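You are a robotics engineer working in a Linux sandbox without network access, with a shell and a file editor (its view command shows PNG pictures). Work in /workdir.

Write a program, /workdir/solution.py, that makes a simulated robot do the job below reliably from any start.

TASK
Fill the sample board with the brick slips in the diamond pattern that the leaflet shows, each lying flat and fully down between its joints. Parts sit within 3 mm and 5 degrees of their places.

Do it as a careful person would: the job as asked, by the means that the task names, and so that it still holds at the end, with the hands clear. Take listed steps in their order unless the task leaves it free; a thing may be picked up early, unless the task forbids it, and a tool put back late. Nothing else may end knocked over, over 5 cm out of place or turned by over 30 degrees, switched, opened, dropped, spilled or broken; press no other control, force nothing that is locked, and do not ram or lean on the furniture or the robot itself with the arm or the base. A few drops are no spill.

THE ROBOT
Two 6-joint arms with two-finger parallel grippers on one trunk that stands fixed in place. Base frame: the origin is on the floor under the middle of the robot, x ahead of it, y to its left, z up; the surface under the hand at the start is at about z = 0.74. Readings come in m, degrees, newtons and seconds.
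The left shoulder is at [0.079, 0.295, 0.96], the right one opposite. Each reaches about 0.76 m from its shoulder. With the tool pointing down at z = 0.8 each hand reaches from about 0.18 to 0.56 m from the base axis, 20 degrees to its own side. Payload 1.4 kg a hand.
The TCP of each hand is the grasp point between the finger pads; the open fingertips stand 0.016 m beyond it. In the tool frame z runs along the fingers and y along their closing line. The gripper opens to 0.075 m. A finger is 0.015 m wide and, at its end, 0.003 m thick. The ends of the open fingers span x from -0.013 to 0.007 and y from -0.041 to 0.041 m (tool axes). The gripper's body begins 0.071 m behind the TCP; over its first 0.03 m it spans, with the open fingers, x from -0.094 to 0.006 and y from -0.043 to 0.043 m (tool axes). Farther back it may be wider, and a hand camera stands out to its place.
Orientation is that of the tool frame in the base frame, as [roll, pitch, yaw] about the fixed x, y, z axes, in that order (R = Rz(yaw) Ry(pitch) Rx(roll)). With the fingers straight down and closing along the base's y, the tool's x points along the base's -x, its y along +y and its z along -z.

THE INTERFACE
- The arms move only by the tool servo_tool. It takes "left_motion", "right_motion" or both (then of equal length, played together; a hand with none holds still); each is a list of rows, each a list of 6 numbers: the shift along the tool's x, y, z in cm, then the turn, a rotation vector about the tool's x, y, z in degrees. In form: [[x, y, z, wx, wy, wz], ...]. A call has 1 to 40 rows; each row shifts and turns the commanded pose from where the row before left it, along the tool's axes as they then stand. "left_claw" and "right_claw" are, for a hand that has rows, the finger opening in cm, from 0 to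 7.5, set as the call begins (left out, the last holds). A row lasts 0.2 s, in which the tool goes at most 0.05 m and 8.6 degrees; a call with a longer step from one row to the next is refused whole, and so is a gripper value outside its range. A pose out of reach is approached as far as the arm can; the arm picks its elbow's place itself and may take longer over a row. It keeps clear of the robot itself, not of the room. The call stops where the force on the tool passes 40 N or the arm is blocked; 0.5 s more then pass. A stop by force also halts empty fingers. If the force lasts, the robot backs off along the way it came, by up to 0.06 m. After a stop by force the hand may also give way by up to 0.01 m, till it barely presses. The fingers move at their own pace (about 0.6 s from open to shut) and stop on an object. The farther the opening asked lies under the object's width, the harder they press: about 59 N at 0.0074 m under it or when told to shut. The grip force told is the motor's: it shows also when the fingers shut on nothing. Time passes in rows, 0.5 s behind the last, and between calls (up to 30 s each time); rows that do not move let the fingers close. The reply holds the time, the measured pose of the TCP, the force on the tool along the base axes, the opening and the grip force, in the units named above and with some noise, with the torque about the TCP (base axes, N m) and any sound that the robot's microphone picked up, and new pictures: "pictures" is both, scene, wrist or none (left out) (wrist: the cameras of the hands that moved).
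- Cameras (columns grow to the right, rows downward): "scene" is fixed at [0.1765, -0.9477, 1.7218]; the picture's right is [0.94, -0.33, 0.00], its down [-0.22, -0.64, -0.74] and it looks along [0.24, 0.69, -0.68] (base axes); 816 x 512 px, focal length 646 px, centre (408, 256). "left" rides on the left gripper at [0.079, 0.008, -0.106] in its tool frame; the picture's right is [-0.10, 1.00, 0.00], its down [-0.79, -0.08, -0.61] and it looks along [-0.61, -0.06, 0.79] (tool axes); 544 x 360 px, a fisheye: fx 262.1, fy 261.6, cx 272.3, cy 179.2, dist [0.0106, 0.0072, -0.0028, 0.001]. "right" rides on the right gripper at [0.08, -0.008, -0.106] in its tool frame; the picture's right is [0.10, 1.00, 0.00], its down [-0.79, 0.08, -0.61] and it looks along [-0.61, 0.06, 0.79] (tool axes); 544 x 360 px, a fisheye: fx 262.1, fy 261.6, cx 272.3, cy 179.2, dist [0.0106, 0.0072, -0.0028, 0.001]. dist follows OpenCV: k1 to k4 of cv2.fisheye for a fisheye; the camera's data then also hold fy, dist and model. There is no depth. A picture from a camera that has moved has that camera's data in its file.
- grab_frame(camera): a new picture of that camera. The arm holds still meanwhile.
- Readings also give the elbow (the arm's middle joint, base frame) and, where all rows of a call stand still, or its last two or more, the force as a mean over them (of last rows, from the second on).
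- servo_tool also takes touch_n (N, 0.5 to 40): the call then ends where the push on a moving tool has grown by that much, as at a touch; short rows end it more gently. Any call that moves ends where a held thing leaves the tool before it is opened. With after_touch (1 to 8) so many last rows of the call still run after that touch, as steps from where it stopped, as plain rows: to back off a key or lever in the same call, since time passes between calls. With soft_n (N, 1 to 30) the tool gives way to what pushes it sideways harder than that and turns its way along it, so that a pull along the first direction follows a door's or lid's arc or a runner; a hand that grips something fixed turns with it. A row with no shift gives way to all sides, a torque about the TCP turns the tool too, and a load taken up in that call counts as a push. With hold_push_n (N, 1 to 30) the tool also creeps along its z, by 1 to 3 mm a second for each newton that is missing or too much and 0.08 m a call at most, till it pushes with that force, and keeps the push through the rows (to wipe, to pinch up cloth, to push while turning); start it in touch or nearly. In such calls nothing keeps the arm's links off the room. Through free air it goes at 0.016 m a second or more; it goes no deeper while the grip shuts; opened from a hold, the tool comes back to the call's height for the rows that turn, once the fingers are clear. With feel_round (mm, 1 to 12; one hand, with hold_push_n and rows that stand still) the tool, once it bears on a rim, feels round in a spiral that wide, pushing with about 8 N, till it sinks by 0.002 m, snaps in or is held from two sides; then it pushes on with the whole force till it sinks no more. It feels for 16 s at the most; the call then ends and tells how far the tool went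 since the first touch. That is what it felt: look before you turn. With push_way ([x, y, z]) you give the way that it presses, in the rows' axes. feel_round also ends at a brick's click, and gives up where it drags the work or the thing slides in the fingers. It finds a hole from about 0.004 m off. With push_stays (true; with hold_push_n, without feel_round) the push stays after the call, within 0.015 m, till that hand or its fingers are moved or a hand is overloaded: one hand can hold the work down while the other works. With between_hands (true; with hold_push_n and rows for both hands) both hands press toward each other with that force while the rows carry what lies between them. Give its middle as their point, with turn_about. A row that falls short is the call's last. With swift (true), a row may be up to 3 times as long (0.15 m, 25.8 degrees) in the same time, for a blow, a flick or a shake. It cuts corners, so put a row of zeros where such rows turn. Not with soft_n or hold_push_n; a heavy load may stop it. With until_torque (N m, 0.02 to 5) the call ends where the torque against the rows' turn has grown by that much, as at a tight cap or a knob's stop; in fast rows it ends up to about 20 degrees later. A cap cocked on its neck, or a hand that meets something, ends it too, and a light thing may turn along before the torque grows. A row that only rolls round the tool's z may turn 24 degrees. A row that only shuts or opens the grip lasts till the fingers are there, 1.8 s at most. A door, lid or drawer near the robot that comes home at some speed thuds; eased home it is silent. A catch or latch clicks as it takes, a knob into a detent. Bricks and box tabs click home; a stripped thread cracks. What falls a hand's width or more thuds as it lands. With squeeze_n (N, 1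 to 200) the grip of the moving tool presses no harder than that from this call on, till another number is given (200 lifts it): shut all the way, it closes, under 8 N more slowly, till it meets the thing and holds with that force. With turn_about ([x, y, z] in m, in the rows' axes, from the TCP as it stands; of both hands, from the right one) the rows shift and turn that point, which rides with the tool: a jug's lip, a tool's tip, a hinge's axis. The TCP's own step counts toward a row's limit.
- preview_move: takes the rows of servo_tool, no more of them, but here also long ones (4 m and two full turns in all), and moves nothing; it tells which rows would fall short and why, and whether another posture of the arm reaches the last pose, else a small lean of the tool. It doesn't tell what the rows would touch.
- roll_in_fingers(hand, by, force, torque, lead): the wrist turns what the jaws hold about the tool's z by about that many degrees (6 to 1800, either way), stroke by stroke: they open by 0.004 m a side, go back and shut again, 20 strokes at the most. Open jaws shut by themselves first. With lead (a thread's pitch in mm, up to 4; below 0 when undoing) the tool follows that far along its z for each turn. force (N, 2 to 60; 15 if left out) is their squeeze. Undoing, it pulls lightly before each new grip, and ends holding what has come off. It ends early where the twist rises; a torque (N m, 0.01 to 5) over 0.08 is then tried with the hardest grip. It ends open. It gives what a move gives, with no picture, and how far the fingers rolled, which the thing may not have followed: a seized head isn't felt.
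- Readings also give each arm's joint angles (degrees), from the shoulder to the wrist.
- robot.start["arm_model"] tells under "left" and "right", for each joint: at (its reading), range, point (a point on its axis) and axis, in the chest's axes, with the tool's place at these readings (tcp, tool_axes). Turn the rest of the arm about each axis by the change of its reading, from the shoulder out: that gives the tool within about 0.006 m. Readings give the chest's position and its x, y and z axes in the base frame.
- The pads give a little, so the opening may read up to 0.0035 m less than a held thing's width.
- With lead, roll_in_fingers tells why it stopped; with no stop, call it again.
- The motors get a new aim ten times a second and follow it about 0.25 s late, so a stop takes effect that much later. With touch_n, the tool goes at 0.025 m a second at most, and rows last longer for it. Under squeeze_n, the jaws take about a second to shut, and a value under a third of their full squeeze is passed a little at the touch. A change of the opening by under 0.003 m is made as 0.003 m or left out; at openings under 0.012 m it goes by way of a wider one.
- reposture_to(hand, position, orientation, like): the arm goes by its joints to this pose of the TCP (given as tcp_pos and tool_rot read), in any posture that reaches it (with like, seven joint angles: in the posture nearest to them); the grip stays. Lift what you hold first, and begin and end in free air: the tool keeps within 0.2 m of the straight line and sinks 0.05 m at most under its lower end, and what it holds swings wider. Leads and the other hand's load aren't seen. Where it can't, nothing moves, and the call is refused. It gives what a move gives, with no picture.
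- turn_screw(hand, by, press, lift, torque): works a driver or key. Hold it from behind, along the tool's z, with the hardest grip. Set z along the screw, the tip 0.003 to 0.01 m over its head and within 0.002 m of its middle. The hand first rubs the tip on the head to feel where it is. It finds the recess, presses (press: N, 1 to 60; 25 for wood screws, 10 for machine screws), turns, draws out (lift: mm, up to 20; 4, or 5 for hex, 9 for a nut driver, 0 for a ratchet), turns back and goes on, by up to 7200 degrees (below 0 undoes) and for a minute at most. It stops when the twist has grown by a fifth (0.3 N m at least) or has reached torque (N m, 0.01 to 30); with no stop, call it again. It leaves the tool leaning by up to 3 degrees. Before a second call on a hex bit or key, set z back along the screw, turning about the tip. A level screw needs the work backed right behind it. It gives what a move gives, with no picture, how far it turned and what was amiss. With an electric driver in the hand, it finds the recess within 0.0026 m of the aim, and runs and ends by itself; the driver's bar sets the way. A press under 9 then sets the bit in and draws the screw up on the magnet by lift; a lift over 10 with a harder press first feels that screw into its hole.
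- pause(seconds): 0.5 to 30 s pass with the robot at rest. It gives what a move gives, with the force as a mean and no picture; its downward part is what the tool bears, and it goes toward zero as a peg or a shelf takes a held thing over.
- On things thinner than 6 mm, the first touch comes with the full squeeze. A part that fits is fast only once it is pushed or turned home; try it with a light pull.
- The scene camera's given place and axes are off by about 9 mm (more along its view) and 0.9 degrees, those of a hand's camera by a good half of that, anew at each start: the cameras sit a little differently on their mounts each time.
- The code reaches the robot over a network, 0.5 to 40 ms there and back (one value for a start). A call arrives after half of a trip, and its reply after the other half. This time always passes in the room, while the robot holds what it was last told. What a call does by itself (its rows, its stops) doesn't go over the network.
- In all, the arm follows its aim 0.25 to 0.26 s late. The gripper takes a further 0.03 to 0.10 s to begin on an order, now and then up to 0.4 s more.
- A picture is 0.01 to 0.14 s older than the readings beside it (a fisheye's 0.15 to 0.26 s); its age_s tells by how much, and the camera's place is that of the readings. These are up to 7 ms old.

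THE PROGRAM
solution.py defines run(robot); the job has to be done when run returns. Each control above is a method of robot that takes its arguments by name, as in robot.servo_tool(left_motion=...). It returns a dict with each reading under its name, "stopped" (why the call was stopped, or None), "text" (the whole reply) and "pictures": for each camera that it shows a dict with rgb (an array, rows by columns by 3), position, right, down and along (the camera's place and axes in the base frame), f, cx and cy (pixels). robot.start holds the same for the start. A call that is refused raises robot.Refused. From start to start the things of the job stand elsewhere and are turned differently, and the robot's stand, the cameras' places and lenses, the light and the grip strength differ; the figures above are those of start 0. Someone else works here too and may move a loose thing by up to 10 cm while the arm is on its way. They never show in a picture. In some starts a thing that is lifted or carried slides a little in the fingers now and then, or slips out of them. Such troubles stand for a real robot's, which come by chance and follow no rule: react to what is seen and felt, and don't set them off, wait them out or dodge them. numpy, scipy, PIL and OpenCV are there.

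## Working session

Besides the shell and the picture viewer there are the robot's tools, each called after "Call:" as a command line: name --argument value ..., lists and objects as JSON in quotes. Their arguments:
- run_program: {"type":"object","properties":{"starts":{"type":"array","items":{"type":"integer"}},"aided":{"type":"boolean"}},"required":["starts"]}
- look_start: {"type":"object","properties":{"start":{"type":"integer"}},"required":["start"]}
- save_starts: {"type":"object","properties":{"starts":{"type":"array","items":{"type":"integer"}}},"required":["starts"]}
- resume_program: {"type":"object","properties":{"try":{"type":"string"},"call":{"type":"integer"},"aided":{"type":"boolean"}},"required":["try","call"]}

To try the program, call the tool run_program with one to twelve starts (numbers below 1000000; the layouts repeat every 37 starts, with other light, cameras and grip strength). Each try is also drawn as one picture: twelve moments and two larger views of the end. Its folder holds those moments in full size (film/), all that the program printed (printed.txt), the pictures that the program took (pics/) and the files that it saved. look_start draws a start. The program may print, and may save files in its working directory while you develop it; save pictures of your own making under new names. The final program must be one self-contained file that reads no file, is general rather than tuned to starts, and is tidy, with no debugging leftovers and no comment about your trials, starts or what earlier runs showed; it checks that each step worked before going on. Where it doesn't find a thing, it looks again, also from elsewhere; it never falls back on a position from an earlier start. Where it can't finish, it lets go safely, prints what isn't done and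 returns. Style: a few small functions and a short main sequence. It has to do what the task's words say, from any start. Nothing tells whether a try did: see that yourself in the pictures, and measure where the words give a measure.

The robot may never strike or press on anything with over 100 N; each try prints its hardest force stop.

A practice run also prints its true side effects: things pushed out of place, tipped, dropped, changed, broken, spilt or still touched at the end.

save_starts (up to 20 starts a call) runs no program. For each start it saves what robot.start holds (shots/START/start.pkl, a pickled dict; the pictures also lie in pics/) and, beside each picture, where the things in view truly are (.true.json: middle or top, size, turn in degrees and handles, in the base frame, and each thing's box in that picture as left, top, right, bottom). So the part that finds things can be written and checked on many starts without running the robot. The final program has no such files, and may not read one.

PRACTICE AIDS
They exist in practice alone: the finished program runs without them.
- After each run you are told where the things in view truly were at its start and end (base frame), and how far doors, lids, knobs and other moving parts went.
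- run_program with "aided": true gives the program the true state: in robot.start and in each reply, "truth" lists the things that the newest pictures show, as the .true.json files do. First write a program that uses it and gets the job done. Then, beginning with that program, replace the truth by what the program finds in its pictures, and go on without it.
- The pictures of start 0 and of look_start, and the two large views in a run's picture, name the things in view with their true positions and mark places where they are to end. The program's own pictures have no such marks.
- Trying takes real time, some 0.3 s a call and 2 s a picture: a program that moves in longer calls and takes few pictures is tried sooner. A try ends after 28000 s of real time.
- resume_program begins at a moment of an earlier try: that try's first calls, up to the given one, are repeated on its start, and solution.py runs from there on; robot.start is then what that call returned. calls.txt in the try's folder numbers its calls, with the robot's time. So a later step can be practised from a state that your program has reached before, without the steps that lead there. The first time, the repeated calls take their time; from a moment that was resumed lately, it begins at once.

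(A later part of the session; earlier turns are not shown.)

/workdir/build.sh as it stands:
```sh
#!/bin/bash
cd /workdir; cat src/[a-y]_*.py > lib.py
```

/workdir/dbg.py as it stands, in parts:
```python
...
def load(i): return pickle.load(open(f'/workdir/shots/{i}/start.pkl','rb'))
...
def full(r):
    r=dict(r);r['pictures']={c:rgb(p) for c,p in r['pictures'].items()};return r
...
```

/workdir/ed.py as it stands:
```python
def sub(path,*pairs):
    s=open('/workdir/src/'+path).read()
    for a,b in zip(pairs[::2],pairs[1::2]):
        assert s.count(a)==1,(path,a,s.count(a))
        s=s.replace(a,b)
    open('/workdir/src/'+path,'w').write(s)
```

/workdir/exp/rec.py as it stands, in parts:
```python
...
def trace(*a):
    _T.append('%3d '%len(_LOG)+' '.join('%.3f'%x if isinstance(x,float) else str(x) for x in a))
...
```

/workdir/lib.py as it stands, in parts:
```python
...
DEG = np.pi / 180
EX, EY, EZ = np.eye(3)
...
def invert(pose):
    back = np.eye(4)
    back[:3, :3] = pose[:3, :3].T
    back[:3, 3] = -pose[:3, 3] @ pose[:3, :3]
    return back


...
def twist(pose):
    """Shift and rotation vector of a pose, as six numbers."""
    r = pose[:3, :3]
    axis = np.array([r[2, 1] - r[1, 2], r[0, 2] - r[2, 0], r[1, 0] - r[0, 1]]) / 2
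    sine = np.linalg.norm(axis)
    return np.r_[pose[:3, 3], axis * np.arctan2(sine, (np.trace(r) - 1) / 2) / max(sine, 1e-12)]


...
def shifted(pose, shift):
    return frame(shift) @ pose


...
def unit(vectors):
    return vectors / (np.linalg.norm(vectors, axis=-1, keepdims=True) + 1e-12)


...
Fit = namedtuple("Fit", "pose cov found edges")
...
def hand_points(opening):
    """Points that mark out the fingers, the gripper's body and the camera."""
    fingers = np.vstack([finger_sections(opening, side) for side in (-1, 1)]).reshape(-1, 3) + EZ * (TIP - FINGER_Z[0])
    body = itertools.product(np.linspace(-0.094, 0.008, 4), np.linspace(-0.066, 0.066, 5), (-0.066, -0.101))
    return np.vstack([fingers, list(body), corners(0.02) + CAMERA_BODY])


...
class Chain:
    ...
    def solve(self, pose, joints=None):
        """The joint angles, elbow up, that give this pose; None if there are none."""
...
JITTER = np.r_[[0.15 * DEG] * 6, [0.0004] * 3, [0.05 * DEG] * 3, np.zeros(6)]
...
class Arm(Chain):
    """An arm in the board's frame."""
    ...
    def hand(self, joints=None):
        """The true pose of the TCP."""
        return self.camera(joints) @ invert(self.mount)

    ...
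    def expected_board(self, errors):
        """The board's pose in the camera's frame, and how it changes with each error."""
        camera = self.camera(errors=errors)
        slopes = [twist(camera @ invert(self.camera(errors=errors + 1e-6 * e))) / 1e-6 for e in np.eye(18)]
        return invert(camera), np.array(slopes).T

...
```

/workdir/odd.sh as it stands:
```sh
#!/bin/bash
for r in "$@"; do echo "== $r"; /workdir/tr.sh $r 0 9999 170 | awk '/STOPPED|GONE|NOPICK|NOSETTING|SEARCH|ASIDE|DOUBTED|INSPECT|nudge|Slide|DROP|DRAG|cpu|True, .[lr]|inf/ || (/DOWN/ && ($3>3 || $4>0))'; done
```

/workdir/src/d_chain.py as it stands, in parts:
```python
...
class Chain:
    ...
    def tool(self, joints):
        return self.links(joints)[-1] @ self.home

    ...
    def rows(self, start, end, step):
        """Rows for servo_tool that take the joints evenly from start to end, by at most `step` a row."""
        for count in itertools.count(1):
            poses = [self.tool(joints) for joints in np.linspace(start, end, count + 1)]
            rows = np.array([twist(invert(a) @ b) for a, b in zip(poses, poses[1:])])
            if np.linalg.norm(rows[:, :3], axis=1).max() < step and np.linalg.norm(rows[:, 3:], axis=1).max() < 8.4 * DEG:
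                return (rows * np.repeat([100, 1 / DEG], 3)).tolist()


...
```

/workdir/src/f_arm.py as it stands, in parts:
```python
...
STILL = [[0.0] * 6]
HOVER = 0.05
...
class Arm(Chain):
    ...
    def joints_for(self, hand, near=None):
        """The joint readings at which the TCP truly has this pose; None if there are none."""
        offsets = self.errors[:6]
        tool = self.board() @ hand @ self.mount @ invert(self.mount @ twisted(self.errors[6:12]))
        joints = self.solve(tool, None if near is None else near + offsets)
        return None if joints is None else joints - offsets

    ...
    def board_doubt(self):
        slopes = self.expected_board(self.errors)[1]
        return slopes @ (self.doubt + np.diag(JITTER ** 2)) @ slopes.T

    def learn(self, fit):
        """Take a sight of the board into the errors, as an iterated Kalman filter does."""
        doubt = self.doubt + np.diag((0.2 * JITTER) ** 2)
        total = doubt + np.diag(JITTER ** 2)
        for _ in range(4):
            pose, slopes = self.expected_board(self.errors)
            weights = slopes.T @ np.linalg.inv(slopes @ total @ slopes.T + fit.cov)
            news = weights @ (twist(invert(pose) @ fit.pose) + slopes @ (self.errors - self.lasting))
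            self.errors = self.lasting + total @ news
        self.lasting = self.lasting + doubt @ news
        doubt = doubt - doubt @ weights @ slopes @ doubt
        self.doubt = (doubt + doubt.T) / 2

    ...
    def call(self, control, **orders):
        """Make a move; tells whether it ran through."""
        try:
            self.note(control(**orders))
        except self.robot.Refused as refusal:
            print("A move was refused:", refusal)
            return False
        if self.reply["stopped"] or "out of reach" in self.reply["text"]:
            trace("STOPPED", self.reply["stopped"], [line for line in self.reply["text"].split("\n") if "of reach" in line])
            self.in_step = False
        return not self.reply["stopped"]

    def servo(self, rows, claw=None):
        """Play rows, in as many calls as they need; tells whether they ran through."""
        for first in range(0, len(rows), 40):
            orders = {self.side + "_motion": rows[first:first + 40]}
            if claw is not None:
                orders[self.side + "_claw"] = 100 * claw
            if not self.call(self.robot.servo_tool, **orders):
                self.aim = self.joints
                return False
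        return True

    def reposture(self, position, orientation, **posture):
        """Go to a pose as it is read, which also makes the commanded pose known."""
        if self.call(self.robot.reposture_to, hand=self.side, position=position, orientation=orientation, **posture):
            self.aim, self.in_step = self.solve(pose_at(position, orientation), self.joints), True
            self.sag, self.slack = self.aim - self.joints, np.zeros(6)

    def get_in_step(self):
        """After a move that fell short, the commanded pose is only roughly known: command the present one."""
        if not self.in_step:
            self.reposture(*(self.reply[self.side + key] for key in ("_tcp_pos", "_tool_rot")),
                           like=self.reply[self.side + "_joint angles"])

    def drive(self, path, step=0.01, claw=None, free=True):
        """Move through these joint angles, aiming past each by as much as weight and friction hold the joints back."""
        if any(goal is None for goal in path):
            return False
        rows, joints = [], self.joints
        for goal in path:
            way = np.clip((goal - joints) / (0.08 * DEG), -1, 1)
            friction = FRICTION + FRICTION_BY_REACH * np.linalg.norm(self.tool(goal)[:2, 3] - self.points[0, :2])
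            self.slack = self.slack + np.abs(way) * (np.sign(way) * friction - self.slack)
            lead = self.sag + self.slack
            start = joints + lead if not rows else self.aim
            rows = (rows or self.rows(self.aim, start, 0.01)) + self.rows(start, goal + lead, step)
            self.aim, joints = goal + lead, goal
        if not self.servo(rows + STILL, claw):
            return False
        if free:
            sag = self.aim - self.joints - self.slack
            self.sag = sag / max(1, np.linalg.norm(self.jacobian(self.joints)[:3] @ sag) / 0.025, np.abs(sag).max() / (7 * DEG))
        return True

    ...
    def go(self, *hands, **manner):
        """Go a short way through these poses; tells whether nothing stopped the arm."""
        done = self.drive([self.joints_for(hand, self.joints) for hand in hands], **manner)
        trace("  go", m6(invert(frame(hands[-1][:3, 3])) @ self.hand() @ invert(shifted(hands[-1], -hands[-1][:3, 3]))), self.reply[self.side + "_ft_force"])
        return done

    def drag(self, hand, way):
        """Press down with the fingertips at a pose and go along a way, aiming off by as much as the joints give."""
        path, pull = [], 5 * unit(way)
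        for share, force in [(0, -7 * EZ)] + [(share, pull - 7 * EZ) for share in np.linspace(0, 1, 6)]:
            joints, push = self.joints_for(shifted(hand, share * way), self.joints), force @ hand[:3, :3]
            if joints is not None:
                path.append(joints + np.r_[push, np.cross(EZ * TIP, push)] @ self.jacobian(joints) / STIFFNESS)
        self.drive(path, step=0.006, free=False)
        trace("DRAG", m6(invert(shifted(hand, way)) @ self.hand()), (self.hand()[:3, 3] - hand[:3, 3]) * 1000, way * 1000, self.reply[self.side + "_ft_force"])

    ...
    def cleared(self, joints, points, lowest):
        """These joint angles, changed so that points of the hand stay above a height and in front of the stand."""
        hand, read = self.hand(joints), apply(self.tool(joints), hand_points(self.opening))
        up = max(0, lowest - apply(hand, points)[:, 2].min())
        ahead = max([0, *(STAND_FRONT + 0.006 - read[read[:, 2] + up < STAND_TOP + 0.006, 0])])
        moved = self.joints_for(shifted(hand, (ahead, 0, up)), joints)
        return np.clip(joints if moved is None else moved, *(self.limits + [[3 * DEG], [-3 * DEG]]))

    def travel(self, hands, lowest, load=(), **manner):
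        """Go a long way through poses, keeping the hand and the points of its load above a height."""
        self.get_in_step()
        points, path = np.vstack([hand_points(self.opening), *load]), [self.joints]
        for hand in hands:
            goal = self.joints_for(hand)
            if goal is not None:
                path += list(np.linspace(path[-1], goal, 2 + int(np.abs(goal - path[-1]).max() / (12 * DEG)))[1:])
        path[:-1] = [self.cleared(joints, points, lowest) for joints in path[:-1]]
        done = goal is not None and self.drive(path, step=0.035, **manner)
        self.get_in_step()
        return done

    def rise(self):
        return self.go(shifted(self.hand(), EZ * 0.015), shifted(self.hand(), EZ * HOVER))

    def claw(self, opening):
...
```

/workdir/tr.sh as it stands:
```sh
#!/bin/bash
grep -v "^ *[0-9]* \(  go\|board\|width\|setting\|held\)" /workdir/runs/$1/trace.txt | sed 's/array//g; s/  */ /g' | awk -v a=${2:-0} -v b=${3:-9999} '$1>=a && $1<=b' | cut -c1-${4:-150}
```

```bash
cd /workdir && ls -t exp | head -5; ls -t runs | head -12; cat exp/$(ls -t exp | head -1); cat exp/drop.py; cat an28.py; cat dbg.py
```

```text
drag2.py
drag1.py
drop.py
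rec.py
e4.py
023_start54
022_start54
021_start54
020_start81
020_start54
020_start37
020_start46
019_start44
018_start44
018_start56
018_start47
017_start47
def true_slip(robot,arm,near):
    T=[t for t in robot.grab_frame(camera=arm.side)['truth']] or [t for t in robot.grab_frame(camera='scene')['truth']]
    t=min(T,key=lambda t:np.linalg.norm(np.array(t['centre'])-near));return np.array(t['centre']),t['yaw'],t['tilt']
def exp(job,robot):
    arm=job.arms[1];c=np.array([.184,-.353,.75])
    for lean,roll,N,pull in((25,0,6.5,5.5),(25,0,10,5.5),(25,0,10,3),(25,0,6.5,2),(25,90,6.5,4),(25,90,10,5),(25,45,8,4),(15,0,8,4),(15,0,6.5,5.5),(15,0,12,6)):
        job.loose=[];job.gaze(arm,apply(invert(arm.board()),c),.22,False);slip=min(job.loose,key=lambda s:np.linalg.norm(apply(arm.board(),s.pose[:3,3])-c))
        c,y0,tilt=true_slip(robot,arm,c);c0=c
        opts=[downward(apply(slip.pose,(0,0,.01))-EX*.004,180+sw,lean)@frame(EX*.005*(roll==0),EZ*r*DEG) for sw in(0,-15,-30) for r in(roll,-roll)]
        cost,hand=least_strain(arm,[(0,h) for h in opts],0)
        print('TRY',lean,roll,N,pull,c*1e3,cost,end=' ')
        if cost==np.inf:print();continue
        job.visit(arm,shifted(hand,EZ*.05),0);arm.go(shifted(hand,EZ*.02));arm.close_in(hand,[.012],.002);path=[]
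        for d,f in((0,0),(0,1),(.01,1),(.02,1),(.03,1),(.04,1),(.05,1)):
            h=shifted(hand,EX*d);F=EX*pull*f-N*EZ;j=arm.joints_for(h,arm.joints);p=F@h[:3,:3]
            path.append(j+np.r_[p,np.cross(EZ*TIP,p)]@arm.jacobian(j)/STIFFNESS)
        arm.drive(path,step=.006,free=False);tip=(apply(arm.hand(),EZ*TIP)-apply(hand,EZ*TIP))*1e3;F=arm.reply['right_ft_force'];st=(arm.reply['stopped'] or '')[:60]
        arm.rise();job.loose=[];job.gaze(arm,apply(invert(arm.board()),c+EX*.04),.22,False);c,y,tilt=true_slip(robot,arm,c)
        print('  tip',tip,'slip',(c-c0)*1e3,y-y0,tilt,F,st)
        back=c[0]-.192
        if back>.004:
            p=slip.pose[:3,3]+(c-c0);h=downward(p+EX*.045,90,0)
            _,h=least_strain(arm,[(0,shifted(downward(p+EX*.045,yw,l),-EX*(back+.016))) for yw in(180,150,-150) for l in(0,15)],0)
            if h is None:continue
            h=shifted(h,EX*(back+.016))
            job.visit(arm,shifted(h,EZ*.05),0);arm.go(shifted(h,EZ*.015));arm.go(h);arm.go(shifted(h,-EX*(.014+back)),step=.005,free=False);arm.go(h,free=False);arm.rise();c=c-EX*back

_rng=np.random.default_rng(SEED);_travel=Arm.travel;_servo=Arm.servo;_D=dict(on=False,n=0,last=False)
def _tv(self,hands,lowest,load=(),**k):
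    _D['on']=bool(len(load)) and _D['n']<NDROP and _rng.random()<(.4 if _D['last'] else PDROP)
    if len(load):_D['last']=_D['on']
    return _travel(self,hands,lowest,load,**k)
def _sv(self,rows,claw=None):
    if not _D['on']:return _servo(self,rows,claw)
    _D['on']=False;_D['n']+=1
    P=[self.hand()]
    for r in rows:P.append(P[-1]@frame(np.array(r[:3])/100,np.radians(r[3:])))
    want=_rng.uniform(.1,.24);k=[i for i,p in enumerate(P) if abs(p[1,3])<want]
    k=max(2,min(len(rows)-3,k[0] if k else len(rows)-4))
    _servo(self,rows[:k]);trace('DROP',m6(self.hand())[:3]);_servo(self,rows[k:k+1],.075)
    self.aim=self.joints;self.in_step=False
    return False
Arm.travel=_tv;Arm.servo=_sv
_carry=Job.carry
def _cr(self,move,pocket):
    _sd=self.set_down
    def sd(arm,held,target):
        ok=_sd(arm,held,target)
        if not ok and arm.opening>.07:arm.rise();arm.claw(0)
        return ok
    self.set_down=sd
    try:_carry(self,move,pocket)
    finally:del self.set_down
Job.carry=_cr
from dbg import *
import sys
np.set_printoptions(precision=1,suppress=True,linewidth=200)
for run in sys.argv[1:]:
    B,st,O=pickle.load(open(f'v/{run}.pkl','rb'))
    for side in('right','left'):
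        G=[o for o in O if o['side']==side and o['sup']>.7 and o['n']>90]
        d=[np.linalg.norm((invert(o['fit'])@invert(o['mount']))[:3,3]-(o['cam0']@invert(o['mount']))[:3,3])*1e3 for o in G]
        print(run,side,len(G),'sup',np.percentile([o['sup'] for o in G],[10,50])*100,'tcp innov',np.percentile(d,[50,90]),[(G[k]['i'],round(d[k])) for k in np.argsort(d)[::-1][:5]])
import pickle,cv2,numpy as np
from lib import *
np.set_printoptions(precision=2,suppress=True,linewidth=170)
def load(i): return pickle.load(open(f'/workdir/shots/{i}/start.pkl','rb'))
def canvas(view,s=2,gamma=.8):
    im=(255*(view.lens['rgb'][...,::-1]/255.)**gamma).astype(np.uint8)
    im[cv2.morphologyEx(view.usable.astype(np.uint8),cv2.MORPH_GRADIENT,np.ones((2,2)))>0]=(255,128,0)
    return cv2.resize(im,None,fx=s,fy=s,interpolation=cv2.INTER_CUBIC)
def dots(im,view,fit,s=2,col=(0,255,0)):
    for u,ok in zip((view.project(apply(fit.pose,fit.edges.points))+.5)*s-.5,fit.found):
        cv2.circle(im,(int(round(u[0])),int(round(u[1]))),1,col if ok else(255,0,255),-1)
    return im
def sheet(o,n=2,path='v/a.png'):
    o=list(o)
    while len(o)%n:o.append(o[0]*0)
    cv2.imwrite(path,np.vstack([np.hstack(o[r:r+n]) for r in range(0,len(o),n)]))
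def m6(T):
    t=twist(T);return np.r_[t[:3]*1e3,t[3:]/DEG]
COL={'red':(0,255,255),'half':(255,255,0),'yellow':(255,0,0),'grey':(0,255,0)}
def boxes(im,view,camera,slips,s=2):
    for sl in slips:
        P=corners(SIZE[sl.kind])[[1,3,7,5,1]];P=np.vstack([np.linspace(a,b,6) for a,b in zip(P,P[1:])])
        u=(view.project(apply(invert(camera)@sl.pose,P))+.5)*s-.5
        cv2.polylines(im,[np.rint(u*8).astype(np.int32)],False,COL[sl.kind],1,cv2.LINE_AA,3)
    return im
import glob,json,os
def runlog(path):
    if not os.path.isdir(path):path=sorted(glob.glob('runs/'+path))[-1]
    L=pickle.load(open(path+'/log.pkl','rb'));F={c:sorted(glob.glob(f'{path}/pics/*_{c}.png'),key=lambda f:int(os.path.basename(f).split('_')[0])) for c in('left','right','scene')}
    for n,k,r in L:
        for c,p in (r.get('pictures') or {}).items():p['file']=F[c].pop(0)
    return L
def rgb(p):
    p=dict(p);p['rgb']=cv2.imread(p['file'])[...,::-1].copy();return p
def pics(L,idx,s=1.5,n=2):
    o=[]
    for i in idx:
        for p in L[i-1][2]['pictures'].values():
            im=cv2.resize(cv2.imread(p['file']),None,fx=s,fy=s,interpolation=cv2.INTER_CUBIC);cv2.putText(im,str(i),(5,25),0,.8,(0,255,255),2);o.append(im)
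    sheet(o,n)
import lib
lib.trace=lambda *a:None
class _R:
    def __init__(s,st):s.start=st
def full(r):
    r=dict(r);r['pictures']={c:rgb(p) for c,p in r['pictures'].items()};return r
def replay(path):
    L=runlog(path);R=_R(full(L[0][2]));A={s:Arm(R,s) for s in('left','right')};PK=leaflet_pockets();seen=set()
    for i,(n,k,r) in enumerate(L[1:],2):
        for c in (r.get('pictures') or {}):
            if c=='scene':continue
            a=A[c];a.note(full(r))
            if c not in seen:
                a.fit_fingers(View(a.reply['pictures'][c]));v=a.view()
                F=max([fit_board(v,g,doubt_of(6,2.5),PK,[]) for g in board_guesses(v,a.camera(),PK)[:3]],key=lambda f:f.found.sum());a.learn(F);seen.add(c);a.first=True
            else:
                v=a.view();F=fit_board(v,invert(a.camera()),a.board_doubt(),PK,[]);a.first=False
                if support(F)>.65 and len(F.found)>80:a.learn(F)
            yield i,a,v
lib.m6=m6
def rundir(p):return sorted(glob.glob('/workdir/runs/'+p))[-1]
class Replay:
    class Refused(Exception):pass
    def __init__(s,L):s.L=L;s.i=0;s.start=full(L[0][2])
    def __getattr__(s,n):
        def f(**k):
            s.i+=1;return full(s.L[s.i][2])
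        return f
def states(p):
    d=rundir(p);L=runlog(d);S=pickle.load(open(d+'/st.pkl','rb'))
    for s in S:s['reply']=L[s['i']-1][2];s['run']=os.path.basename(d)
    return S
def view_of(s):
    v=View(rgb(s['reply']['pictures'][s['side']]),s['balance']);v.cover([apply(invert(s['mount']),x) for x in hand_solids(s['opening'])]);return v
def pockets_of(s):
    P=sorted(leaflet_pockets(),key=lambda pocket:(pocket.course,abs(pocket.middle[1])))
    for p,f in zip(P,s['filled']):p.filled=f
    return P
KIND={'red brick slip':'red','yellow brick slip':'yellow','grey brick slip':'grey','red half slip':'half'}
def truth(s):
    "true slips in view, in the board frame as the arm had it"
    return [Slip(KIND[t['name']],invert(s['board'])@frame(t['centre'],EZ*t['yaw']*DEG)) for t in s['reply'].get('truth',[]) if t['name'] in KIND]
def true_board(S):
    "true board pose from the seated slips in the truth"
    T={}
    for s in S[-14:]:
        for t in s['reply'].get('truth',[]):
            if abs(t['centre'][2]-.762)<.0006 and t['tilt']==0:T[tuple(np.round(t['centre'][:2],2))]=t['centre']
    C=np.array(list(T.values()));c=(C.max(0)+C.min(0))/2
    return frame((round((c[0]-.025)/.05)*.05+.025,round(c[1]/.05)*.05,.762))
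def truth_near(s,B,kind,p):
    T=[(t,apply(invert(B),t['centre'])) for t in s['reply'].get('truth',[]) if KIND.get(t['name'])==kind]
    return min(T,key=lambda a:np.linalg.norm(a[1]-p)) if T else (None,None)
def heading(pose):return np.arctan2(pose[1,0],pose[0,0])
```

```bash
cd /workdir && ./odd.sh 020_start81 020_start54 | cut -c1-170
```

```text
== 020_start81
239 DOWN 3.180 0
267 CHOSE grey 3 3.691 ('Slide', False, 'right', ([-128.1, -260.3, -13.6, 0.2, -0.5, 95.9]))
267 ASIDE
269 CHOSE grey 3 3.927 ('Slide', False, 'right', ([-127. , -262.6, -10.7, 0. , 0. , 96.1]))
273 DRAG [-13.3 2.1 -0.6 -0.5 -2.7 -0. ] [78.1 1.5 -2.9] [ 65. 0. 0.] [-5.0, 1.1, 8.0]
346 CHOSE yellow 4 7.273 ('Slide', False, 'left', ([-129.5, 251.8, -12.1, 0.1, 0.6, 99.5]))
346 ASIDE
349 CHOSE yellow 4 7.246 ('Slide', False, 'left', ([-130.9, 254.1, -11. , 0. , 0. , 99.3]))
354 DRAG [-32.3 35.6 -0.3 -7.8 -6.8 1.1] [106.2 30.8 -12.2] [ 60.1 24.9 0. ] [-1.2, -0.1, 0.7]
378 STOPPED None ["left hand out of reach, approached as far as the arm can: row 8 (row 8: the arm would meet the robot's body; short by 0.005 m and 0.0 degrees)"]
379 CHOSE red 4 6.454 ('Slide', False, 'right', ([-140.2, -404.2, -11.4, -0.2, 0.1, 73.2]))
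379 ASIDE
381 STOPPED None ["left hand out of reach, approached as far as the arm can: row 1 (row 1: the arm would meet the robot's body; short by 0.006 m and 1.0 degrees)"]
383 STOPPED None ["right hand out of reach, approached as far as the arm can: row 22 (row 22: the arm would meet the robot's body; short by 0.009 m and 5.0 degrees)"]
385 CHOSE red 4 6.847 ('Slide', False, 'right', ([-143.1, -401.7, -10.9, 0.1, -0. , 73.2]))
389 DRAG [-2.2 -3.8 -0.5 0.5 -0.8 -0.2] [68.4 -2.6 -1.3] [ 65. 0. 0.] [-5.2, 0.2, 9.5]
402 STOPPED None ['right hand out of reach, approached as far as the arm can: row 11 (row 11: the arm would meet the other arm; short by 0.023 m and 0.0 degrees)']
405 STOPPED None ['right hand out of reach, approached as far as the arm can: row 2 (row 2: the arm would meet the other arm; short by 0.01 m and 0.0 degrees)']
406 STOPPED None ['right hand out of reach, approached as far as the arm can: row 24 (row 24: the arm would meet the other arm; short by 0.009 m and 0.0 degrees)']
418 DOWN 6.129 0
434 DOWN 6.983 1
450 DOWN 6.352 2
462 CHOSE red 4 8.445 ('Slide', False, 'left', ([-147.5, 426.2, -11.5, 0.2, 0.4, 112.1]))
462 ASIDE
465 STOPPED None ["left hand out of reach, approached as far as the arm can: row 1 (row 1: the arm would meet the robot's body; short by 0.009 m and 1.0 degrees)"]
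466 STOPPED None ["left hand out of reach, approached as far as the arm can: row 5 (row 5: the arm would meet the robot's body; short by 0.009 m and 1.0 degrees)"]
468 SEARCH
505 CHOSE red 4 5.818 ('Slide', False, 'right', ([-105.3, -238.5, -11.2, 0.3, 0.1, 94.9]))
505 ASIDE
507 CHOSE red 4 6.066 ('Slide', False, 'right', ([-106. , -237.7, -10.7, 0. , 0. , 94.6]))
511 DRAG [-12.2 -2.9 -0.2 0.9 -2.6 0.2] [69.3 4.6 -3. ] [ 58. 0. 0.] [-4.6, -1.2, 7.8]
540 CHOSE nudge 0.250 [ 4.7 0.6 -0. ]
544 DRAG [-29.7 4. 6.8 -0.1 -7. 0.7] [40.3 13.1 -6.8] [12.6 1.7 -0. ] [-2.0, -2.7, 0.7]
547 CHOSE nudge 0.278 [ 0.7 -0.3 -0. ]
547 ASIDE
550 CHOSE nudge 0.250 [ 0.9 -0.6 -0. ]
554 DRAG [-20.8 -3. 6.3 0.4 -5.2 -0.7] [ 25.4 -16.1 -6.3] [ 7.4 -5.3 -0. ] [-2.2, 2.9, 4.7]
557 CHOSE red 4 8.145 ('Slide', False, 'left', ([-140.5, 422.1, -10.8, 0.2, -0.6, 110.9]))
557 ASIDE
559 CHOSE red 4 8.214 ('Slide', False, 'left', ([-145.9, 424.6, -12.1, -0. , 0.1, 111.7]))
563 DRAG [-9.6 1.7 -1.3 -0.2 -2.8 -0.5] [ 68. -19.8 -2.9] [ 60.1 -24.9 0. ] [-3.8, 0.5, 6.9]
589 CHOSE nudge 0.250 [ 4.5 0.7 -0. ]
593 DRAG [-27.3 -1.7 6.7 -0.5 -7.3 -0.7] [39.7 0.7 -6.7] [12.4 1.9 -0. ] [-1.4, 1.2, 0.5]
596 CHOSE nudge 0.500 [ 3.9 0.7 -0. ]
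596 ASIDE
599 CHOSE nudge 0.537 [ 4.4 0.2 -0. ]
599 ASIDE
602 CHOSE nudge 0.340 [ 4.5 0.8 -0. ]
606 DRAG [-31.8 4.1 4.8 -1.4 -7.2 0. ] [44.5 1.3 -4.8] [12.4 2.2 -0. ] [-1.8, -0.4, -0.5]
609 CHOSE nudge 0.537 [ 3.6 0.7 -0. ]
613 DRAG [-23.7 -4.3 3.8 0.5 -5.5 -0.2] [34. -0.5 -8.8] [11.4 2.1 -0. ] [-2.4, -0.7, 3.1]
616 INSPECT
628 cpu 219.487
== 020_start54
 76 DOWN 9.150 0
 81 STOPPED stopped in row 2 (right hand): the force on the tool passed its limit at 40 N (the readings are from after the stop); the commanded pose is now the measured o
 83 STOPPED stopped in row 4 (right hand): the force on the tool passed its limit at 40 N (the readings are from after the stop); the commanded pose is now the measured o
 84 STOPPED stopped in row 3 (right hand): the force on the tool passed its limit at 40 N (the readings are from after the stop); the commanded pose is now the measured o
 84 DOWN 16.171 1
 86 DOWN 9.165 2
 99 ASIDE
122 DOWN 5.392 0
131 DOWN 6.137 1
140 DOWN 6.046 2
351 ASIDE
491 INSPECT
505 cpu 84.475
```

```bash
cd /workdir && ls -lt exp runs | head -40; cat exp/e4.py; python - <<'E'
import pickle
L=pickle.load(open('runs/020_start81/log.pkl','rb'))
for i in range(376,386):
    n,k,r=L[i-1]
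    print(i,n,{a:(len(b) if isinstance(b,list) and len(b) and isinstance(b[0],list) else b) for a,b in k.items()}, r.get('refused') or (r.get('left_tcp_pos'),r.get('left_tool_rot'),r.get('right_tcp_pos'),r.get('stopped')))
print(L[377][2]['text'][:900])
E
```

```text
runs:
total 132
drwxr-xr-x 4 agent agent 4096 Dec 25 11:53 023_start54
drwxr-xr-x 4 agent agent 4096 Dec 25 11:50 022_start54
drwxr-xr-x 4 agent agent 4096 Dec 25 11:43 021_start54
drwxr-xr-x 4 agent agent 4096 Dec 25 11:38 020_start81
drwxr-xr-x 4 agent agent 4096 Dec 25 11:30 020_start54
drwxr-xr-x 4 agent agent 4096 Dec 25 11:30 020_start37
drwxr-xr-x 4 agent agent 4096 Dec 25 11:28 020_start46
drwxr-xr-x 4 agent agent 4096 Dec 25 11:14 019_start44
drwxr-xr-x 4 agent agent 4096 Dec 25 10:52 018_start44
drwxr-xr-x 4 agent agent 4096 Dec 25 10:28 018_start56
drwxr-xr-x 4 agent agent 4096 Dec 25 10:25 018_start47
drwxr-xr-x 4 agent agent 4096 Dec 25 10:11 017_start47
drwxr-xr-x 4 agent agent 4096 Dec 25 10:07 016_start47
drwxr-xr-x 3 agent agent 4096 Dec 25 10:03 015_start47
drwxr-xr-x 4 agent agent 4096 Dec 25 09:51 014_start47
drwxr-xr-x 4 agent agent 4096 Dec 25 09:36 014_start44
drwxr-xr-x 4 agent agent 4096 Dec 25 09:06 013_start7
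drwxr-xr-x 4 agent agent 4096 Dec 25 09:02 013_start10
drwxr-xr-x 4 agent agent 4096 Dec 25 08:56 013_start11
drwxr-xr-x 4 agent agent 4096 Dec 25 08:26 012_start19
drwxr-xr-x 4 agent agent 4096 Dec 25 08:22 012_start4
drwxr-xr-x 4 agent agent 4096 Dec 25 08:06 011_start4
drwxr-xr-x 4 agent agent 4096 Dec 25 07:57 010_start3
drwxr-xr-x 4 agent agent 4096 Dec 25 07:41 009_start3
drwxr-xr-x 4 agent agent 4096 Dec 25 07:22 008_start4
drwxr-xr-x 4 agent agent 4096 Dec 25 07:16 007_start4
drwxr-xr-x 4 agent agent 4096 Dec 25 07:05 006_start19
drwxr-xr-x 4 agent agent 4096 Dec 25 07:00 005_start3
drwxr-xr-x 4 agent agent 4096 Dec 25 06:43 004_start19
drwxr-xr-x 4 agent agent 4096 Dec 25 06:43 004_start10
drwxr-xr-x 4 agent agent 4096 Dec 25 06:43 004_start17
drwxr-xr-x 4 agent agent 4096 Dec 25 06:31 003_start0
drwxr-xr-x 3 agent agent 4096 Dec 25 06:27 002_start1

exp:
total 36
-rw-r--r-- 1 agent agent 2217 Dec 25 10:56 drag2.py
-rw-r--r-- 1 agent agent 1920 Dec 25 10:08 drag1.py

def down(p,yaw,lean=0,tilt=0): return frame(p,EZ*yaw*DEG)@frame(turn=EX*(180+tilt)*DEG)@frame(turn=EY*lean*DEG)
def grip(depth,lean=0,tilt=0): return down((0,0,.01-depth),0,lean,tilt)@frame((-.001,0,-TIP))
def look(a,PK,loose,held=None):
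    v=a.view();g=None
    if held:
        cam=a.camera();f=fit_slip(v,cam,Slip(held.kind,a.hand()@held.pose),doubt_of((4,2,3),(3,4,2)));g=a.mount@f.pose
        trace('held',support(f),len(f.found),m6(invert(held.pose)@g));v.cover([apply(f.pose,corners(SIZE[held.kind]))])
    F=fit_board(v,invert(a.camera()),a.board_doubt(),PK,loose);trace('board',support(F),len(F.found),m6(a.camera()@F.pose))
    if support(F)>.65 and len(F.found)>80:a.learn(F)
    return v,g
def run(robot):
    PK=leaflet_pockets();A=[Arm(robot,s) for s in('left','right')]
    for a in A:a.reposture([.3,a.sign*.42,.92],[180,0,a.sign*100])
    for a in A:
        sg=a.sign
        a.travel(down([-.02,sg*.04,.16],sg*90),.1,look=True)
        ok=a.fit_fingers(View(a.reply['pictures'][a.side]));v=a.view();a.balance=table_tint(v)
        F=max([fit_board(v,g,doubt_of(6,2.5),PK,[]) for g in board_guesses(v,a.camera(),PK)[:3]],key=lambda f:f.found.sum());a.learn(F);trace('first',ok,support(F))
        for P in(down([-.08,sg*.03,.1],180),down([0,sg*.16,.1],sg*100)):a.travel(P,.07,look=True);look(a,PK,[])
        a.travel(down([.0,sg*.36,.17],sg*100),.08,look=True);v,_=look(a,PK,[])
        loose=find_slips(v,colour_maps(v,a.balance),a.camera())
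        for s in loose:trace(s.kind,m6(a.board()@s.pose))
        def aligned(s):
            return s if sg*s.pose[1,0]>0 else Slip(s.kind,s.pose@frame(turn=EZ*np.pi))
        def refit(s):
            v,_=look(a,PK,loose);f=fit_slip(v,a.camera(),s,doubt_of((5,5,3),(1,1,3)));trace('refit',support(f),len(f.found),m6(invert(s.pose)@a.camera()@f.pose));return Slip(s.kind,a.camera()@f.pose)
        mine=sorted([aligned(s) for s in loose if sg*s.pose[1,3]>.15 and s.pose[0,3]<.1],key=lambda s:s.pose[0,3])
        for s,(w,yaw,lean,tilt,press) in zip(mine,((0,180,15,0,.03),(.03,180,0,0,.02),(0,sg*100,0,sg*20,.03),(0,180,-15,0,.045)) if sg>0 else ((0,180,0,0,.015),(.03,180,25,0,.03),(.03,sg*100,0,0,.03),(0,180,0,0,.05))):
            trace('TEST',s.kind,w,yaw,lean,tilt,press)
            P=lambda d:shifted(down(s.pose[:3,3]+(0,0,.01),yaw,lean,tilt)@frame((-.001,0,-TIP)),d)
            a.travel(P((0,0,.05)),.03,claw=w,look=True);s=refit(s);a.go(P((0,0,.008)),.001)
            for z in(0,-press):a.go(P((0,0,z)),step=.004,free=False)
            a.go(P((0,sg*.04,-press)),step=.004,free=False,look=True);a.go(shifted(a.hand(),EZ*.05),step=.01,look=True,claw=.075);s0=s
            v,_=look(a,PK,loose);s=min(find_slips(v,colour_maps(v,a.balance),a.camera()) or [s],key=lambda t:np.linalg.norm(t.pose[:3,3]-s0.pose[:3,3]));trace('slid',m6(s.pose)-m6(s0.pose))
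        P=lambda d:shifted(down((0,0,0),180)@frame((-.001,0,-TIP)),d)
        a.travel(P((0,0,.03)),.03,claw=0,look=True);look(a,PK,loose);a.go(P((0,0,.008)),.001)
        for z in(.005,.002,0,-.002,-.006):a.go(P((0,0,z)),step=.004,free=False)
        a.go(P((0,0,.03)))
        if sg<0:
            a.go(P((-.06,.055,.03)),.002);a.go(P((-.06,.055,-.002)),.002);a.go(P((-.06,-.035,-.002)),step=.005,free=False,look=True);look(a,PK,loose);a.go(shifted(a.hand(),(0,.008,.04)),look=True);look(a,PK,loose)
        a.travel(down([-.1,sg*.4,.16],sg*100),.05)
376 servo_tool {'left_motion': 5} ([0.2033, 0.0483, 0.7915], [-158.2, -0.3, 96.0], [0.2297, -0.5494, 0.9779], None)
377 servo_tool {'left_motion': 3, 'left_claw': np.float64(5.7)} ([0.2002, 0.0484, 0.7933], [-157.2, -0.5, 96.4], [0.2296, -0.5494, 0.9779], None)
378 servo_tool {'left_motion': 9} ([0.1985, 0.0503, 0.8399], [-156.8, -0.9, 96.3], [0.2296, -0.5494, 0.9779], None)
379 grab_frame {'camera': 'left'} (None, None, None, None)
380 reposture_to {'hand': 'left', 'position': [0.1985, 0.0503, 0.8399], 'orientation': [-156.8, -0.9, 96.3], 'like': [54.2, 30.2, 0.0, 103.0, 59.4, 70.4, -31.5]} it found no way there; nothing moved
381 servo_tool {'left_motion': 21} ([0.1992, 0.0496, 0.8402], [-156.9, -0.8, 96.4], [0.2295, -0.5494, 0.978], None)
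382 reposture_to {'hand': 'left', 'position': [0.1992, 0.0496, 0.8402], 'orientation': [-156.9, -0.8, 96.4], 'like': [54.1, 30.2, 0.0, 102.9, 59.4, 70.4, -31.5]} it found no way there; nothing moved
383 servo_tool {'right_motion': 23, 'right_claw': 0} ([0.1994, 0.0494, 0.8405], [-156.9, -0.7, 96.4], [0.1994, -0.3964, 0.8511], None)
384 reposture_to {'hand': 'right', 'position': [0.1994, -0.3964, 0.8511], 'orientation': [-178.6, -16.0, 95.9], 'like': [-50.3, 7.6, 0.0, 133.0, 53.6, 82.3, 32.7]} ([0.1994, 0.0494, 0.8405], [-156.9, -0.7, 96.4], [0.1991, -0.3961, 0.8508], None)
385 grab_frame {'camera': 'right'} (None, None, None, None)
t: 673.1
left_tcp_pos: [0.1985, 0.0503, 0.8399]
left_tool_rot: [-156.8, -0.9, 96.3]
left_ft_force: [1.1, -0.6, -1.2]
left_ft_torque: [0.0, -0.03, -0.03]
left_grip_width: 0.0564
left_grip_force: 0.2
left_joint angles: [54.2, 30.2, 0.0, 103.0, 59.4, 70.4, -31.5]
left_elbow: [0.1489, 0.1762, 1.1881]
left hand out of reach, approached as far as the arm can: row 8 (row 8: the arm would meet the robot's body; short by 0.005 m and 0.0 degrees)
right_tcp_pos: [0.2296, -0.5494, 0.9779]
right_tool_rot: [-179.0, -1.0, -150.5]
right_ft_force: [1.2, -0.1, -0.8]
right_ft_torque: [0.01, -0.03, 0.02]
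right_grip_width: 0.0572
right_grip_force: 0.0
right_joint angles: [-46.9, 7.2, 0.0, 97.6, 74.4, 91.2, -76.4]
right_elbow: [0.0961, -0.3388, 1.2221]
left joints allow a turn about the tool's z of: [10.0, -160.0]
chest position: [-0.0, -0.0, 0.9599]
chest axes: [[1.0, 0.0, 0.0], [0.0, 1.0, 0.0], [0.0, 0.0, 1
```

```bash
cd /workdir && cat an27.py; ls v/*.pkl; cat sim.py | head -80
```

```text
"true camera poses of all good views, by wide fits; saved per run"
from dbg import *
import sys
from multiprocessing import Pool
def one(run):
    S=states(run);L=runlog(rundir(run));B=true_board(S)
    class R:start=full(L[0][2])
    A={s:Arm(R,s) for s in('left','right')};out=[]
    for s in S:
        a=A[s['side']];a.mount=s['mount'];n=[i for i in range(s['i']) if s['side']+'_tcp_pos' in L[i][2]];last=L[n[-1]][2];a.note(last)
        v=view_of(s);P=pockets_of(s);loose=[Slip(*x) for x in s['loose']]
        if s['held']:v.cover([apply(invert(a.mount)@s['held'][1],corners(SIZE[s['held'][0]]))])
        F=fit_board(v,invert(s['cam']),doubt_of(1,.4),P,loose)
        if len(F.found)>60 and support(F)<.8:F=max([F,fit_board(v,invert(s['cam']),doubt_of(9,2),P,loose)],key=lambda f:f.found.sum())
        out.append(dict(i=s['i'],side=s['side'],who=s['who'],held=s['held'] and s['held'][0],joints=a.joints,prev=np.radians(L[n[-2]][2][s['side']+'_joint angles'])[JOINTS],fit=F.pose,cov=F.cov,sup=support(F),n=int(F.found.sum()),cam0=s['cam0'],doubt=s['doubt'],mount=a.mount,opening=s['opening'],force=last[s['side']+'_ft_force']))
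    pickle.dump((B,L[0][2],out),open(f'v/{run}.pkl','wb'))
if __name__=='__main__':
    with Pool(2) as P:P.map(one,sys.argv[1:],1)
v/013_start10.pkl
v/013_start11.pkl
v/018_start47.pkl
v/018_start56.pkl
v/020_start37.pkl
v/020_start46.pkl
v/020_start54.pkl
v/020_start81.pkl
from dbg import *
import sys,lay,time,lib
np.set_printoptions(precision=0,suppress=True,linewidth=200)
B=pickle.load(open('boards.pkl','rb'))
def home(i):
    c=(B[i][0][:2]+B[i][1][:2])/2;return np.array([round((c[0]-.025)/.05)*.05+.025,round(c[1]/.05)*.05,.762])
class R:pass
def sim(i,pos,seed):
    rng=np.random.default_rng(seed);r=R();r.start=load(i);job=Job(r)
    for a in job.arms:
        a.errors=np.r_[rng.normal(size=6)*np.radians([.7,.8,.8,2.5,2.5,2.5]),np.zeros(6),pos-BOARD_GUESS,0,0,0]
    job.loose=[Slip(KIND[t['name']],frame(np.array(t['centre'])-home(i),EZ*t['yaw']*DEG)) for t in lay.things(i)]
    notes=[]
    for p in job.pockets:
        for n in range(6):
            m=job.choose(p)
            if m is None:notes.append('FAIL %s%d y%.2f '%(p.kind,p.course,p.middle[1])+str([((s.pose[:2,3]+pos[:2])*1000,round(np.degrees(heading(s.pose)))) for s in job.loose if s.kind==p.kind]).replace('array',''));break
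            job.take_off_list(m.slip);job.working=m.arm
            if isinstance(m,Slide):job.loose.append(Slip(m.slip.kind,shifted(m.slip.pose,m.way)));notes.append('s')
            elif m.target is LABEL:job.loose.append(Slip(m.slip.kind,LABEL));notes.append('L')
            else:p.filled=True;break
        else:notes.append('LOOP %s%d'%(p.kind,p.course))
    return ''.join(n if len(n)==1 else ' '+n+' ' for n in notes)
if __name__=='__main__':
    from multiprocessing import Pool
    POS=[(.325,-.1),(.325,-.05),(.325,0),(.325,.1),(.475,-.1),(.475,-.05),(.475,.1),(.425,.1),(.375,-.1)]
    rng=np.random.default_rng(int(sys.argv[1]));jobs=[(int(rng.integers(20)),np.array([*p,.762]),int(rng.integers(1e6))) for p in POS for _ in range(int(sys.argv[2]))]
    with Pool(2) as P:
        for j,o in zip(jobs,P.starmap(sim,jobs,1)):print(j[0],j[1][:2]*1000,j[2],o)
```

```bash
cd /workdir && cp -r src src_v3 && ./build.sh && cat > an32.py <<'E'
from dbg import *
import sys
np.set_printoptions(precision=1,suppress=True,linewidth=200)
def learn(self,fit,thr,pn,jmax):
    pose,slopes=self.expected_board(self.errors)
    miss=twist(invert(pose)@fit.pose)+slopes@(self.errors-self.lasting)
    d2=miss@np.linalg.solve(slopes@(self.doubt+np.diag(JITTER**2))@slopes.T+fit.cov,miss)
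    k=np.clip(d2/thr,1,jmax)
    J=np.diag(JITTER**2)*k
    doubt=self.doubt+pn**2*J
    total=doubt+J
    for _ in range(4):
        pose,slopes=self.expected_board(self.errors)
        weights=slopes.T@np.linalg.inv(slopes@total@slopes.T+fit.cov)
        news=weights@(twist(invert(pose)@fit.pose)+slopes@(self.errors-self.lasting))
        self.errors=self.lasting+total@news
    self.lasting=self.lasting+doubt@news
    doubt=doubt-doubt@weights@slopes@doubt
    self.doubt=(doubt+doubt.T)/2
    return d2
class R:pass
runs=[os.path.basename(f)[:-4] for f in sorted(glob.glob('v/0*.pkl'))]
for thr,pn,jmax in((1e9,.2,1),(6,.2,1e3),(12,.2,1e3),(25,.2,1e3),(12,.1,1e3),(12,.35,1e3)):
  out=[];D2=[];res=[]
  for run in runs:
    B,st,O=pickle.load(open(f'v/{run}.pkl','rb'));r=R();r.start=full(st)
    for side in('right','left'):
        a=Arm(r,side);d=[]
        for n,o in enumerate([o for o in O if o['side']==side and o['sup']>.66 and o['n']>70]):
            a.joints,a.mount=o['joints'],o['mount'];true=invert(o['fit'])@invert(a.mount)
            if n>3:d.append(np.linalg.norm(a.hand()[:3,3]-true[:3,3])*1e3)
            D2.append(learn(a,Fit(o['fit'],o['cov'],None,None),thr,pn,jmax))
            res.append(np.linalg.norm(a.hand()[:3,3]-true[:3,3])*1e3)
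        out+=d
        if run.endswith('54') and side=='right':x=np.percentile(d,[50,75,90,97])
  print(thr,pn,jmax,np.percentile(out,[50,75,90,97,99]),'54R',x,'d2',np.percentile(D2,[50,75,90,97]),'res',np.percentile(res,[50,90,99]))
E
time python an32.py
```

```text
1000000000.0 0.2 1 [ 1.5  2.3  3.3  5.2 10.5] 54R [ 3.2  5.6 11.1 16.5] d2 [ 3.3  5.6 10.3 24.5] res [0.2 0.9 1.9]
6 0.2 1000.0 [1.5 2.3 3.1 5.  9.9] 54R [ 2.6  3.6 10.2 17.5] d2 [ 3.2  5.4  9.1 16.1] res [0.2 0.8 1.6]
12 0.2 1000.0 [1.5 2.3 3.2 5.  9.9] 54R [ 2.8  4.6 10.9 17.2] d2 [ 3.2  5.5  9.5 17.9] res [0.2 0.9 1.9]
25 0.2 1000.0 [1.5 2.3 3.2 5.1 9.8] 54R [ 3.   5.1 11.1 17.1] d2 [ 3.3  5.5  9.9 21.9] res [0.2 0.9 1.9]
12 0.1 1000.0 [1.5 2.3 3.2 5.  9.7] 54R [ 2.8  5.2 11.1 17.2] d2 [ 3.5  5.9 11.3 25.2] res [0.2 0.9 2. ]
12 0.35 1000.0 [ 1.5  2.3  3.2  5.1 10.4] 54R [ 2.6  4.  11.8 17.3] d2 [ 2.9  5.1  8.5 15.8] res [0.2 0.8 1.8]
real	0m29.809s
user	0m29.552s
sys	0m0.245s
```

```bash
cd /workdir && python - <<'E'
from ed import sub
sub('d_chain.py',
'''        """Rows for servo_tool that take the joints evenly from start to end, by at most `step` a row."""
        for count in itertools.count(1):
''','''        """Rows for servo_tool that take the joints evenly from start to end, by at most `step` a row."""
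        # An elbow that is nearly straight follows quick moves only late.
        elbow_step = max(0.6 * DEG, 0.08 * (min(start[2], end[2]) - 25 * DEG))
        for count in itertools.count(1 + int(abs(end[2] - start[2]) / elbow_step)):
''')
sub('f_arm.py',
'''        doubt = self.doubt + np.diag((0.2 * JITTER) ** 2)
        total = doubt + np.diag(JITTER ** 2)
        for _ in range(4):
''','''        pose, slopes = self.expected_board(self.lasting)
        miss = twist(invert(pose) @ fit.pose)
        surprise = miss @ np.linalg.solve(self.board_doubt() + fit.cov, miss) / 6
        jitter = np.diag(JITTER ** 2) * max(1, surprise)
        doubt = self.doubt + 0.04 * jitter
        total = doubt + jitter
        for _ in range(4):
''',
'''        if self.reply["stopped"] or "out of reach" in self.reply["text"]:
            trace("STOPPED", self.reply["stopped"], [line for line in self.reply["text"].split("\\n") if "of reach" in line])
            self.in_step = False
        return not self.reply["stopped"]
''','''        if self.reply["stopped"] or "out of reach" in self.reply["text"]:
            trace("STOPPED", self.reply["stopped"], [line for line in self.reply["text"].split("\\n") if "of reach" in line])
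            self.aim, self.in_step = self.joints, False
            return False
        return True
''',
'''            if not self.call(self.robot.servo_tool, **orders):
                self.aim = self.joints
                return False
''','''            if not self.call(self.robot.servo_tool, **orders):
                return False
''',
'''        """After a move that fell short, the commanded pose is only roughly known: command the present one."""
        if not self.in_step:
            self.reposture(*(self.reply[self.side + key] for key in ("_tcp_pos", "_tool_rot")),
                           like=self.reply[self.side + "_joint angles"])
''','''        """After a move that fell short, the commanded pose is only roughly known: command the present one."""
        for tries in range(4):
            if not self.in_step and tries:      # refused, as it is very near the robot's body: step away from that
                self.servo([[*((EX + EZ) @ self.tool(self.joints)[:3, :3]), 0, 0, 0]] + STILL)
                self.aim = self.joints + self.sag
            if not self.in_step:
                self.reposture(*(self.reply[self.side + key] for key in ("_tcp_pos", "_tool_rot")),
                               like=self.reply[self.side + "_joint angles"])
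''',
'''        if not self.servo(rows + STILL, claw):
''','''        if not self.servo(rows + STILL * (1 if joints[2] > 55 * DEG else 5), claw):
''',
'''        for share, force in [(0, -7 * EZ)] + [(share, pull - 7 * EZ) for share in np.linspace(0, 1, 6)]:
            joints, push = self.joints_for(shifted(hand, share * way), self.joints), force @ hand[:3, :3]
''','''        for share, force in [(0, -7 * EZ)] + [(share, pull - 7 * EZ) for share in np.linspace(0, 1, 6)]:
            joints, push = self.joints_for(shifted(hand, share * way - 0.003 * EZ), self.joints), force @ hand[:3, :3]
''',
'''        self.get_in_step()
        points, path = np.vstack([hand_points(self.opening), *load]), [self.joints]
        for hand in hands:
            goal = self.joints_for(hand)
            if goal is not None:
                path += list(np.linspace(path[-1], goal, 2 + int(np.abs(goal - path[-1]).max() / (12 * DEG)))[1:])
        path[:-1] = [self.cleared(joints, points, lowest) for joints in path[:-1]]
        done = goal is not None and self.drive(path, step=0.035, **manner)
        self.get_in_step()
        return done

    def rise(self):
        return self.go(shifted(self.hand(), EZ * 0.015), shifted(self.hand(), EZ * HOVER))
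''','''        points, goals = np.vstack([hand_points(self.opening), *load]), [self.joints_for(hand) for hand in hands]
        for height in (lowest, lowest + 0.06) if goals[-1] is not None else ():
            self.get_in_step()
            path = [self.joints]
            for goal in (goal for goal in goals if goal is not None):
                path += list(np.linspace(path[-1], goal, 2 + int(np.abs(goal - path[-1]).max() / (12 * DEG)))[1:])
            path[:-1] = [self.cleared(joints, points, height) for joints in path[:-1]]
            if self.drive(path, step=0.035, **manner):
                return True
            if self.reply["stopped"]:
                break
        return False

    def rise(self):
        """Lift the hand, at first in the plane of its fingers; at the end of its reach, by the shoulder alone."""
        hand = self.hand()
        back = shifted(hand, 0.018 * unit(EZ - hand[2, 1] * hand[:3, 1]))
        path = [self.joints_for(pose, self.joints) for pose in (back, shifted(back, EZ * (HOVER - 0.018)))]
        if any(joints is None for joints in path):
            path = [self.joints - 5 * DEG * np.eye(6)[1]]
        return self.drive(path[:-1] + [self.cleared(path[-1], hand_points(self.opening), -1)])
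''')
E
python - <<'E'
import sys;sys.path.insert(0,'/workdir')
import os;os.chdir('/workdir');os.system('./build.sh')
from dbg import *
class R:pass
r=R();r.start=load(0)
for s in('left','right'):
    a=Arm(r,s);print(a.tool(a.joints)[:3,3],a.tool(a.joints-5*DEG*np.eye(6)[1])[:3,3])
E
```

```text
[0.32 0.22 0.99] [0.32 0.22 1.02]
[ 0.28 -0.44  0.96] [ 0.28 -0.44  0.98]
```

```bash
cd /workdir && grep -h STOPPED runs/*/trace.txt | sed 's/.*STOPPED//' | sed 's/row [0-9]*//g' | cut -c1-170 | sort | uniq -c | sort -rn | head -20; grep -c "nudge" runs/0{09,1,2}*/trace.txt | grep -v ":0"; grep -h -B3 -A12 "CHOSE nudge" runs/020_start81/trace.txt | grep CHECK
```

```text
     19  None ["left hand out of reach, approached as far as the arm can:  (: the arm would meet the robot's body; short by 0.01 m and 7.0 degrees)"]
     11  stopped in  (right hand): the force on the tool passed its limit at 40 N (the readings are from after the stop); the commanded pose is now the measured one []
     11  None ["left hand out of reach, approached as far as the arm can:  (: the arm would meet the robot's body; short by 0.009 m and 6.0 degrees)"]
     10  stopped in  (right hand): the arm was blocked (hand on something outside); the commanded pose is now the measured one []
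      8  None ["left hand out of reach, approached as far as the arm can:  (: the arm would meet the robot's body; short by 0.01 m and 6.0 degrees)"]
      8  None ["left hand out of reach, approached as far as the arm can:  (: the arm would meet the robot's body; short by 0.009 m and 8.0 degrees)"]
      8  None ["left hand out of reach, approached as far as the arm can:  (: the arm would meet the robot's body; short by 0.009 m and 7.0 degrees)"]
      7  None ["left hand out of reach, approached as far as the arm can:  (: the arm would meet the robot's body; short by 0.006 m and 3.0 degrees)"]
      7  None ["left hand out of reach, approached as far as the arm can:  (: the arm would meet the robot's body; short by 0.005 m and 6.0 degrees)"]
      7  None ["left hand out of reach, approached as far as the arm can:  (: the arm would meet the robot's body; short by 0.004 m and 6.0 degrees)"]
      6  None ["left hand out of reach, approached as far as the arm can:  (: the arm would meet the robot's body; short by 0.006 m and 4.0 degrees)"]
      5  None ["left hand out of reach, approached as far as the arm can:  (: the arm would meet the robot's body; short by 0.012 m and 7.0 degrees)"]
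      5  None ["left hand out of reach, approached as far as the arm can:  (: the arm would meet the robot's body; short by 0.008 m and 5.0 degrees)"]
      5  None ["left hand out of reach, approached as far as the arm can:  (: the arm would meet the robot's body; short by 0.007 m and 6.0 degrees)"]
      5  None ["left hand out of reach, approached as far as the arm can:  (: the arm would meet the robot's body; short by 0.005 m and 5.0 degrees)"]
      5  None ["left hand out of reach, approached as far as the arm can:  (: the arm would meet the robot's body; short by 0.004 m and 5.0 degrees)"]
      5  None ["left hand out of reach, approached as far as the arm can:  (: the arm would meet the robot's body; short by 0.004 m and 2.0 degrees)"]
      4  None ["left hand out of reach, approached as far as the arm can:  (: the arm would meet the robot's body; short by 0.011 m and 6.0 degrees)"]
      4  None ["left hand out of reach, approached as far as the arm can:  (: the arm would meet the robot's body; short by 0.009 m and 5.0 degrees)"]
      4  None ["left hand out of reach, approached as far as the arm can:  (: the arm would meet the robot's body; short by 0.008 m and 7.0 degrees)"]
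runs/012_start19/trace.txt:12
runs/012_start4/trace.txt:14
runs/013_start7/trace.txt:3
runs/014_start44/trace.txt:1
runs/020_start81/trace.txt:8
540 CHECK red 4 -0.110 4 0.981 True 3.409 10.306
547 CHECK red 4 -0.110 4 1.000 True 1.549 10.166
550 CHECK red 4 -0.110 4 0.892 True 0.836 9.061
557 CHECK red 4 -0.110 4 0.966 False 1.137 0.454
589 CHECK red 4 0.110 4 0.800 True 3.420 9.348
596 CHECK red 4 0.110 4 1.000 True 2.453 10.140
599 CHECK red 4 0.110 4 0.932 True 3.469 10.693
602 CHECK red 4 0.110 4 0.986 True 3.037 11.885
609 CHECK red 4 0.110 4 1.000 True 2.119 10.146
616 CHECK red 4 0.110 4 0.970 False 0.649 0.463
618 CHECK yellow 0 0.000 4 0.939 False 0.327 0.503
618 CHECK red 0 0.110 4 0.957 False 0.232 0.152
618 CHECK grey 1 0.055 4 1.000 False 0.176 -0.122
```

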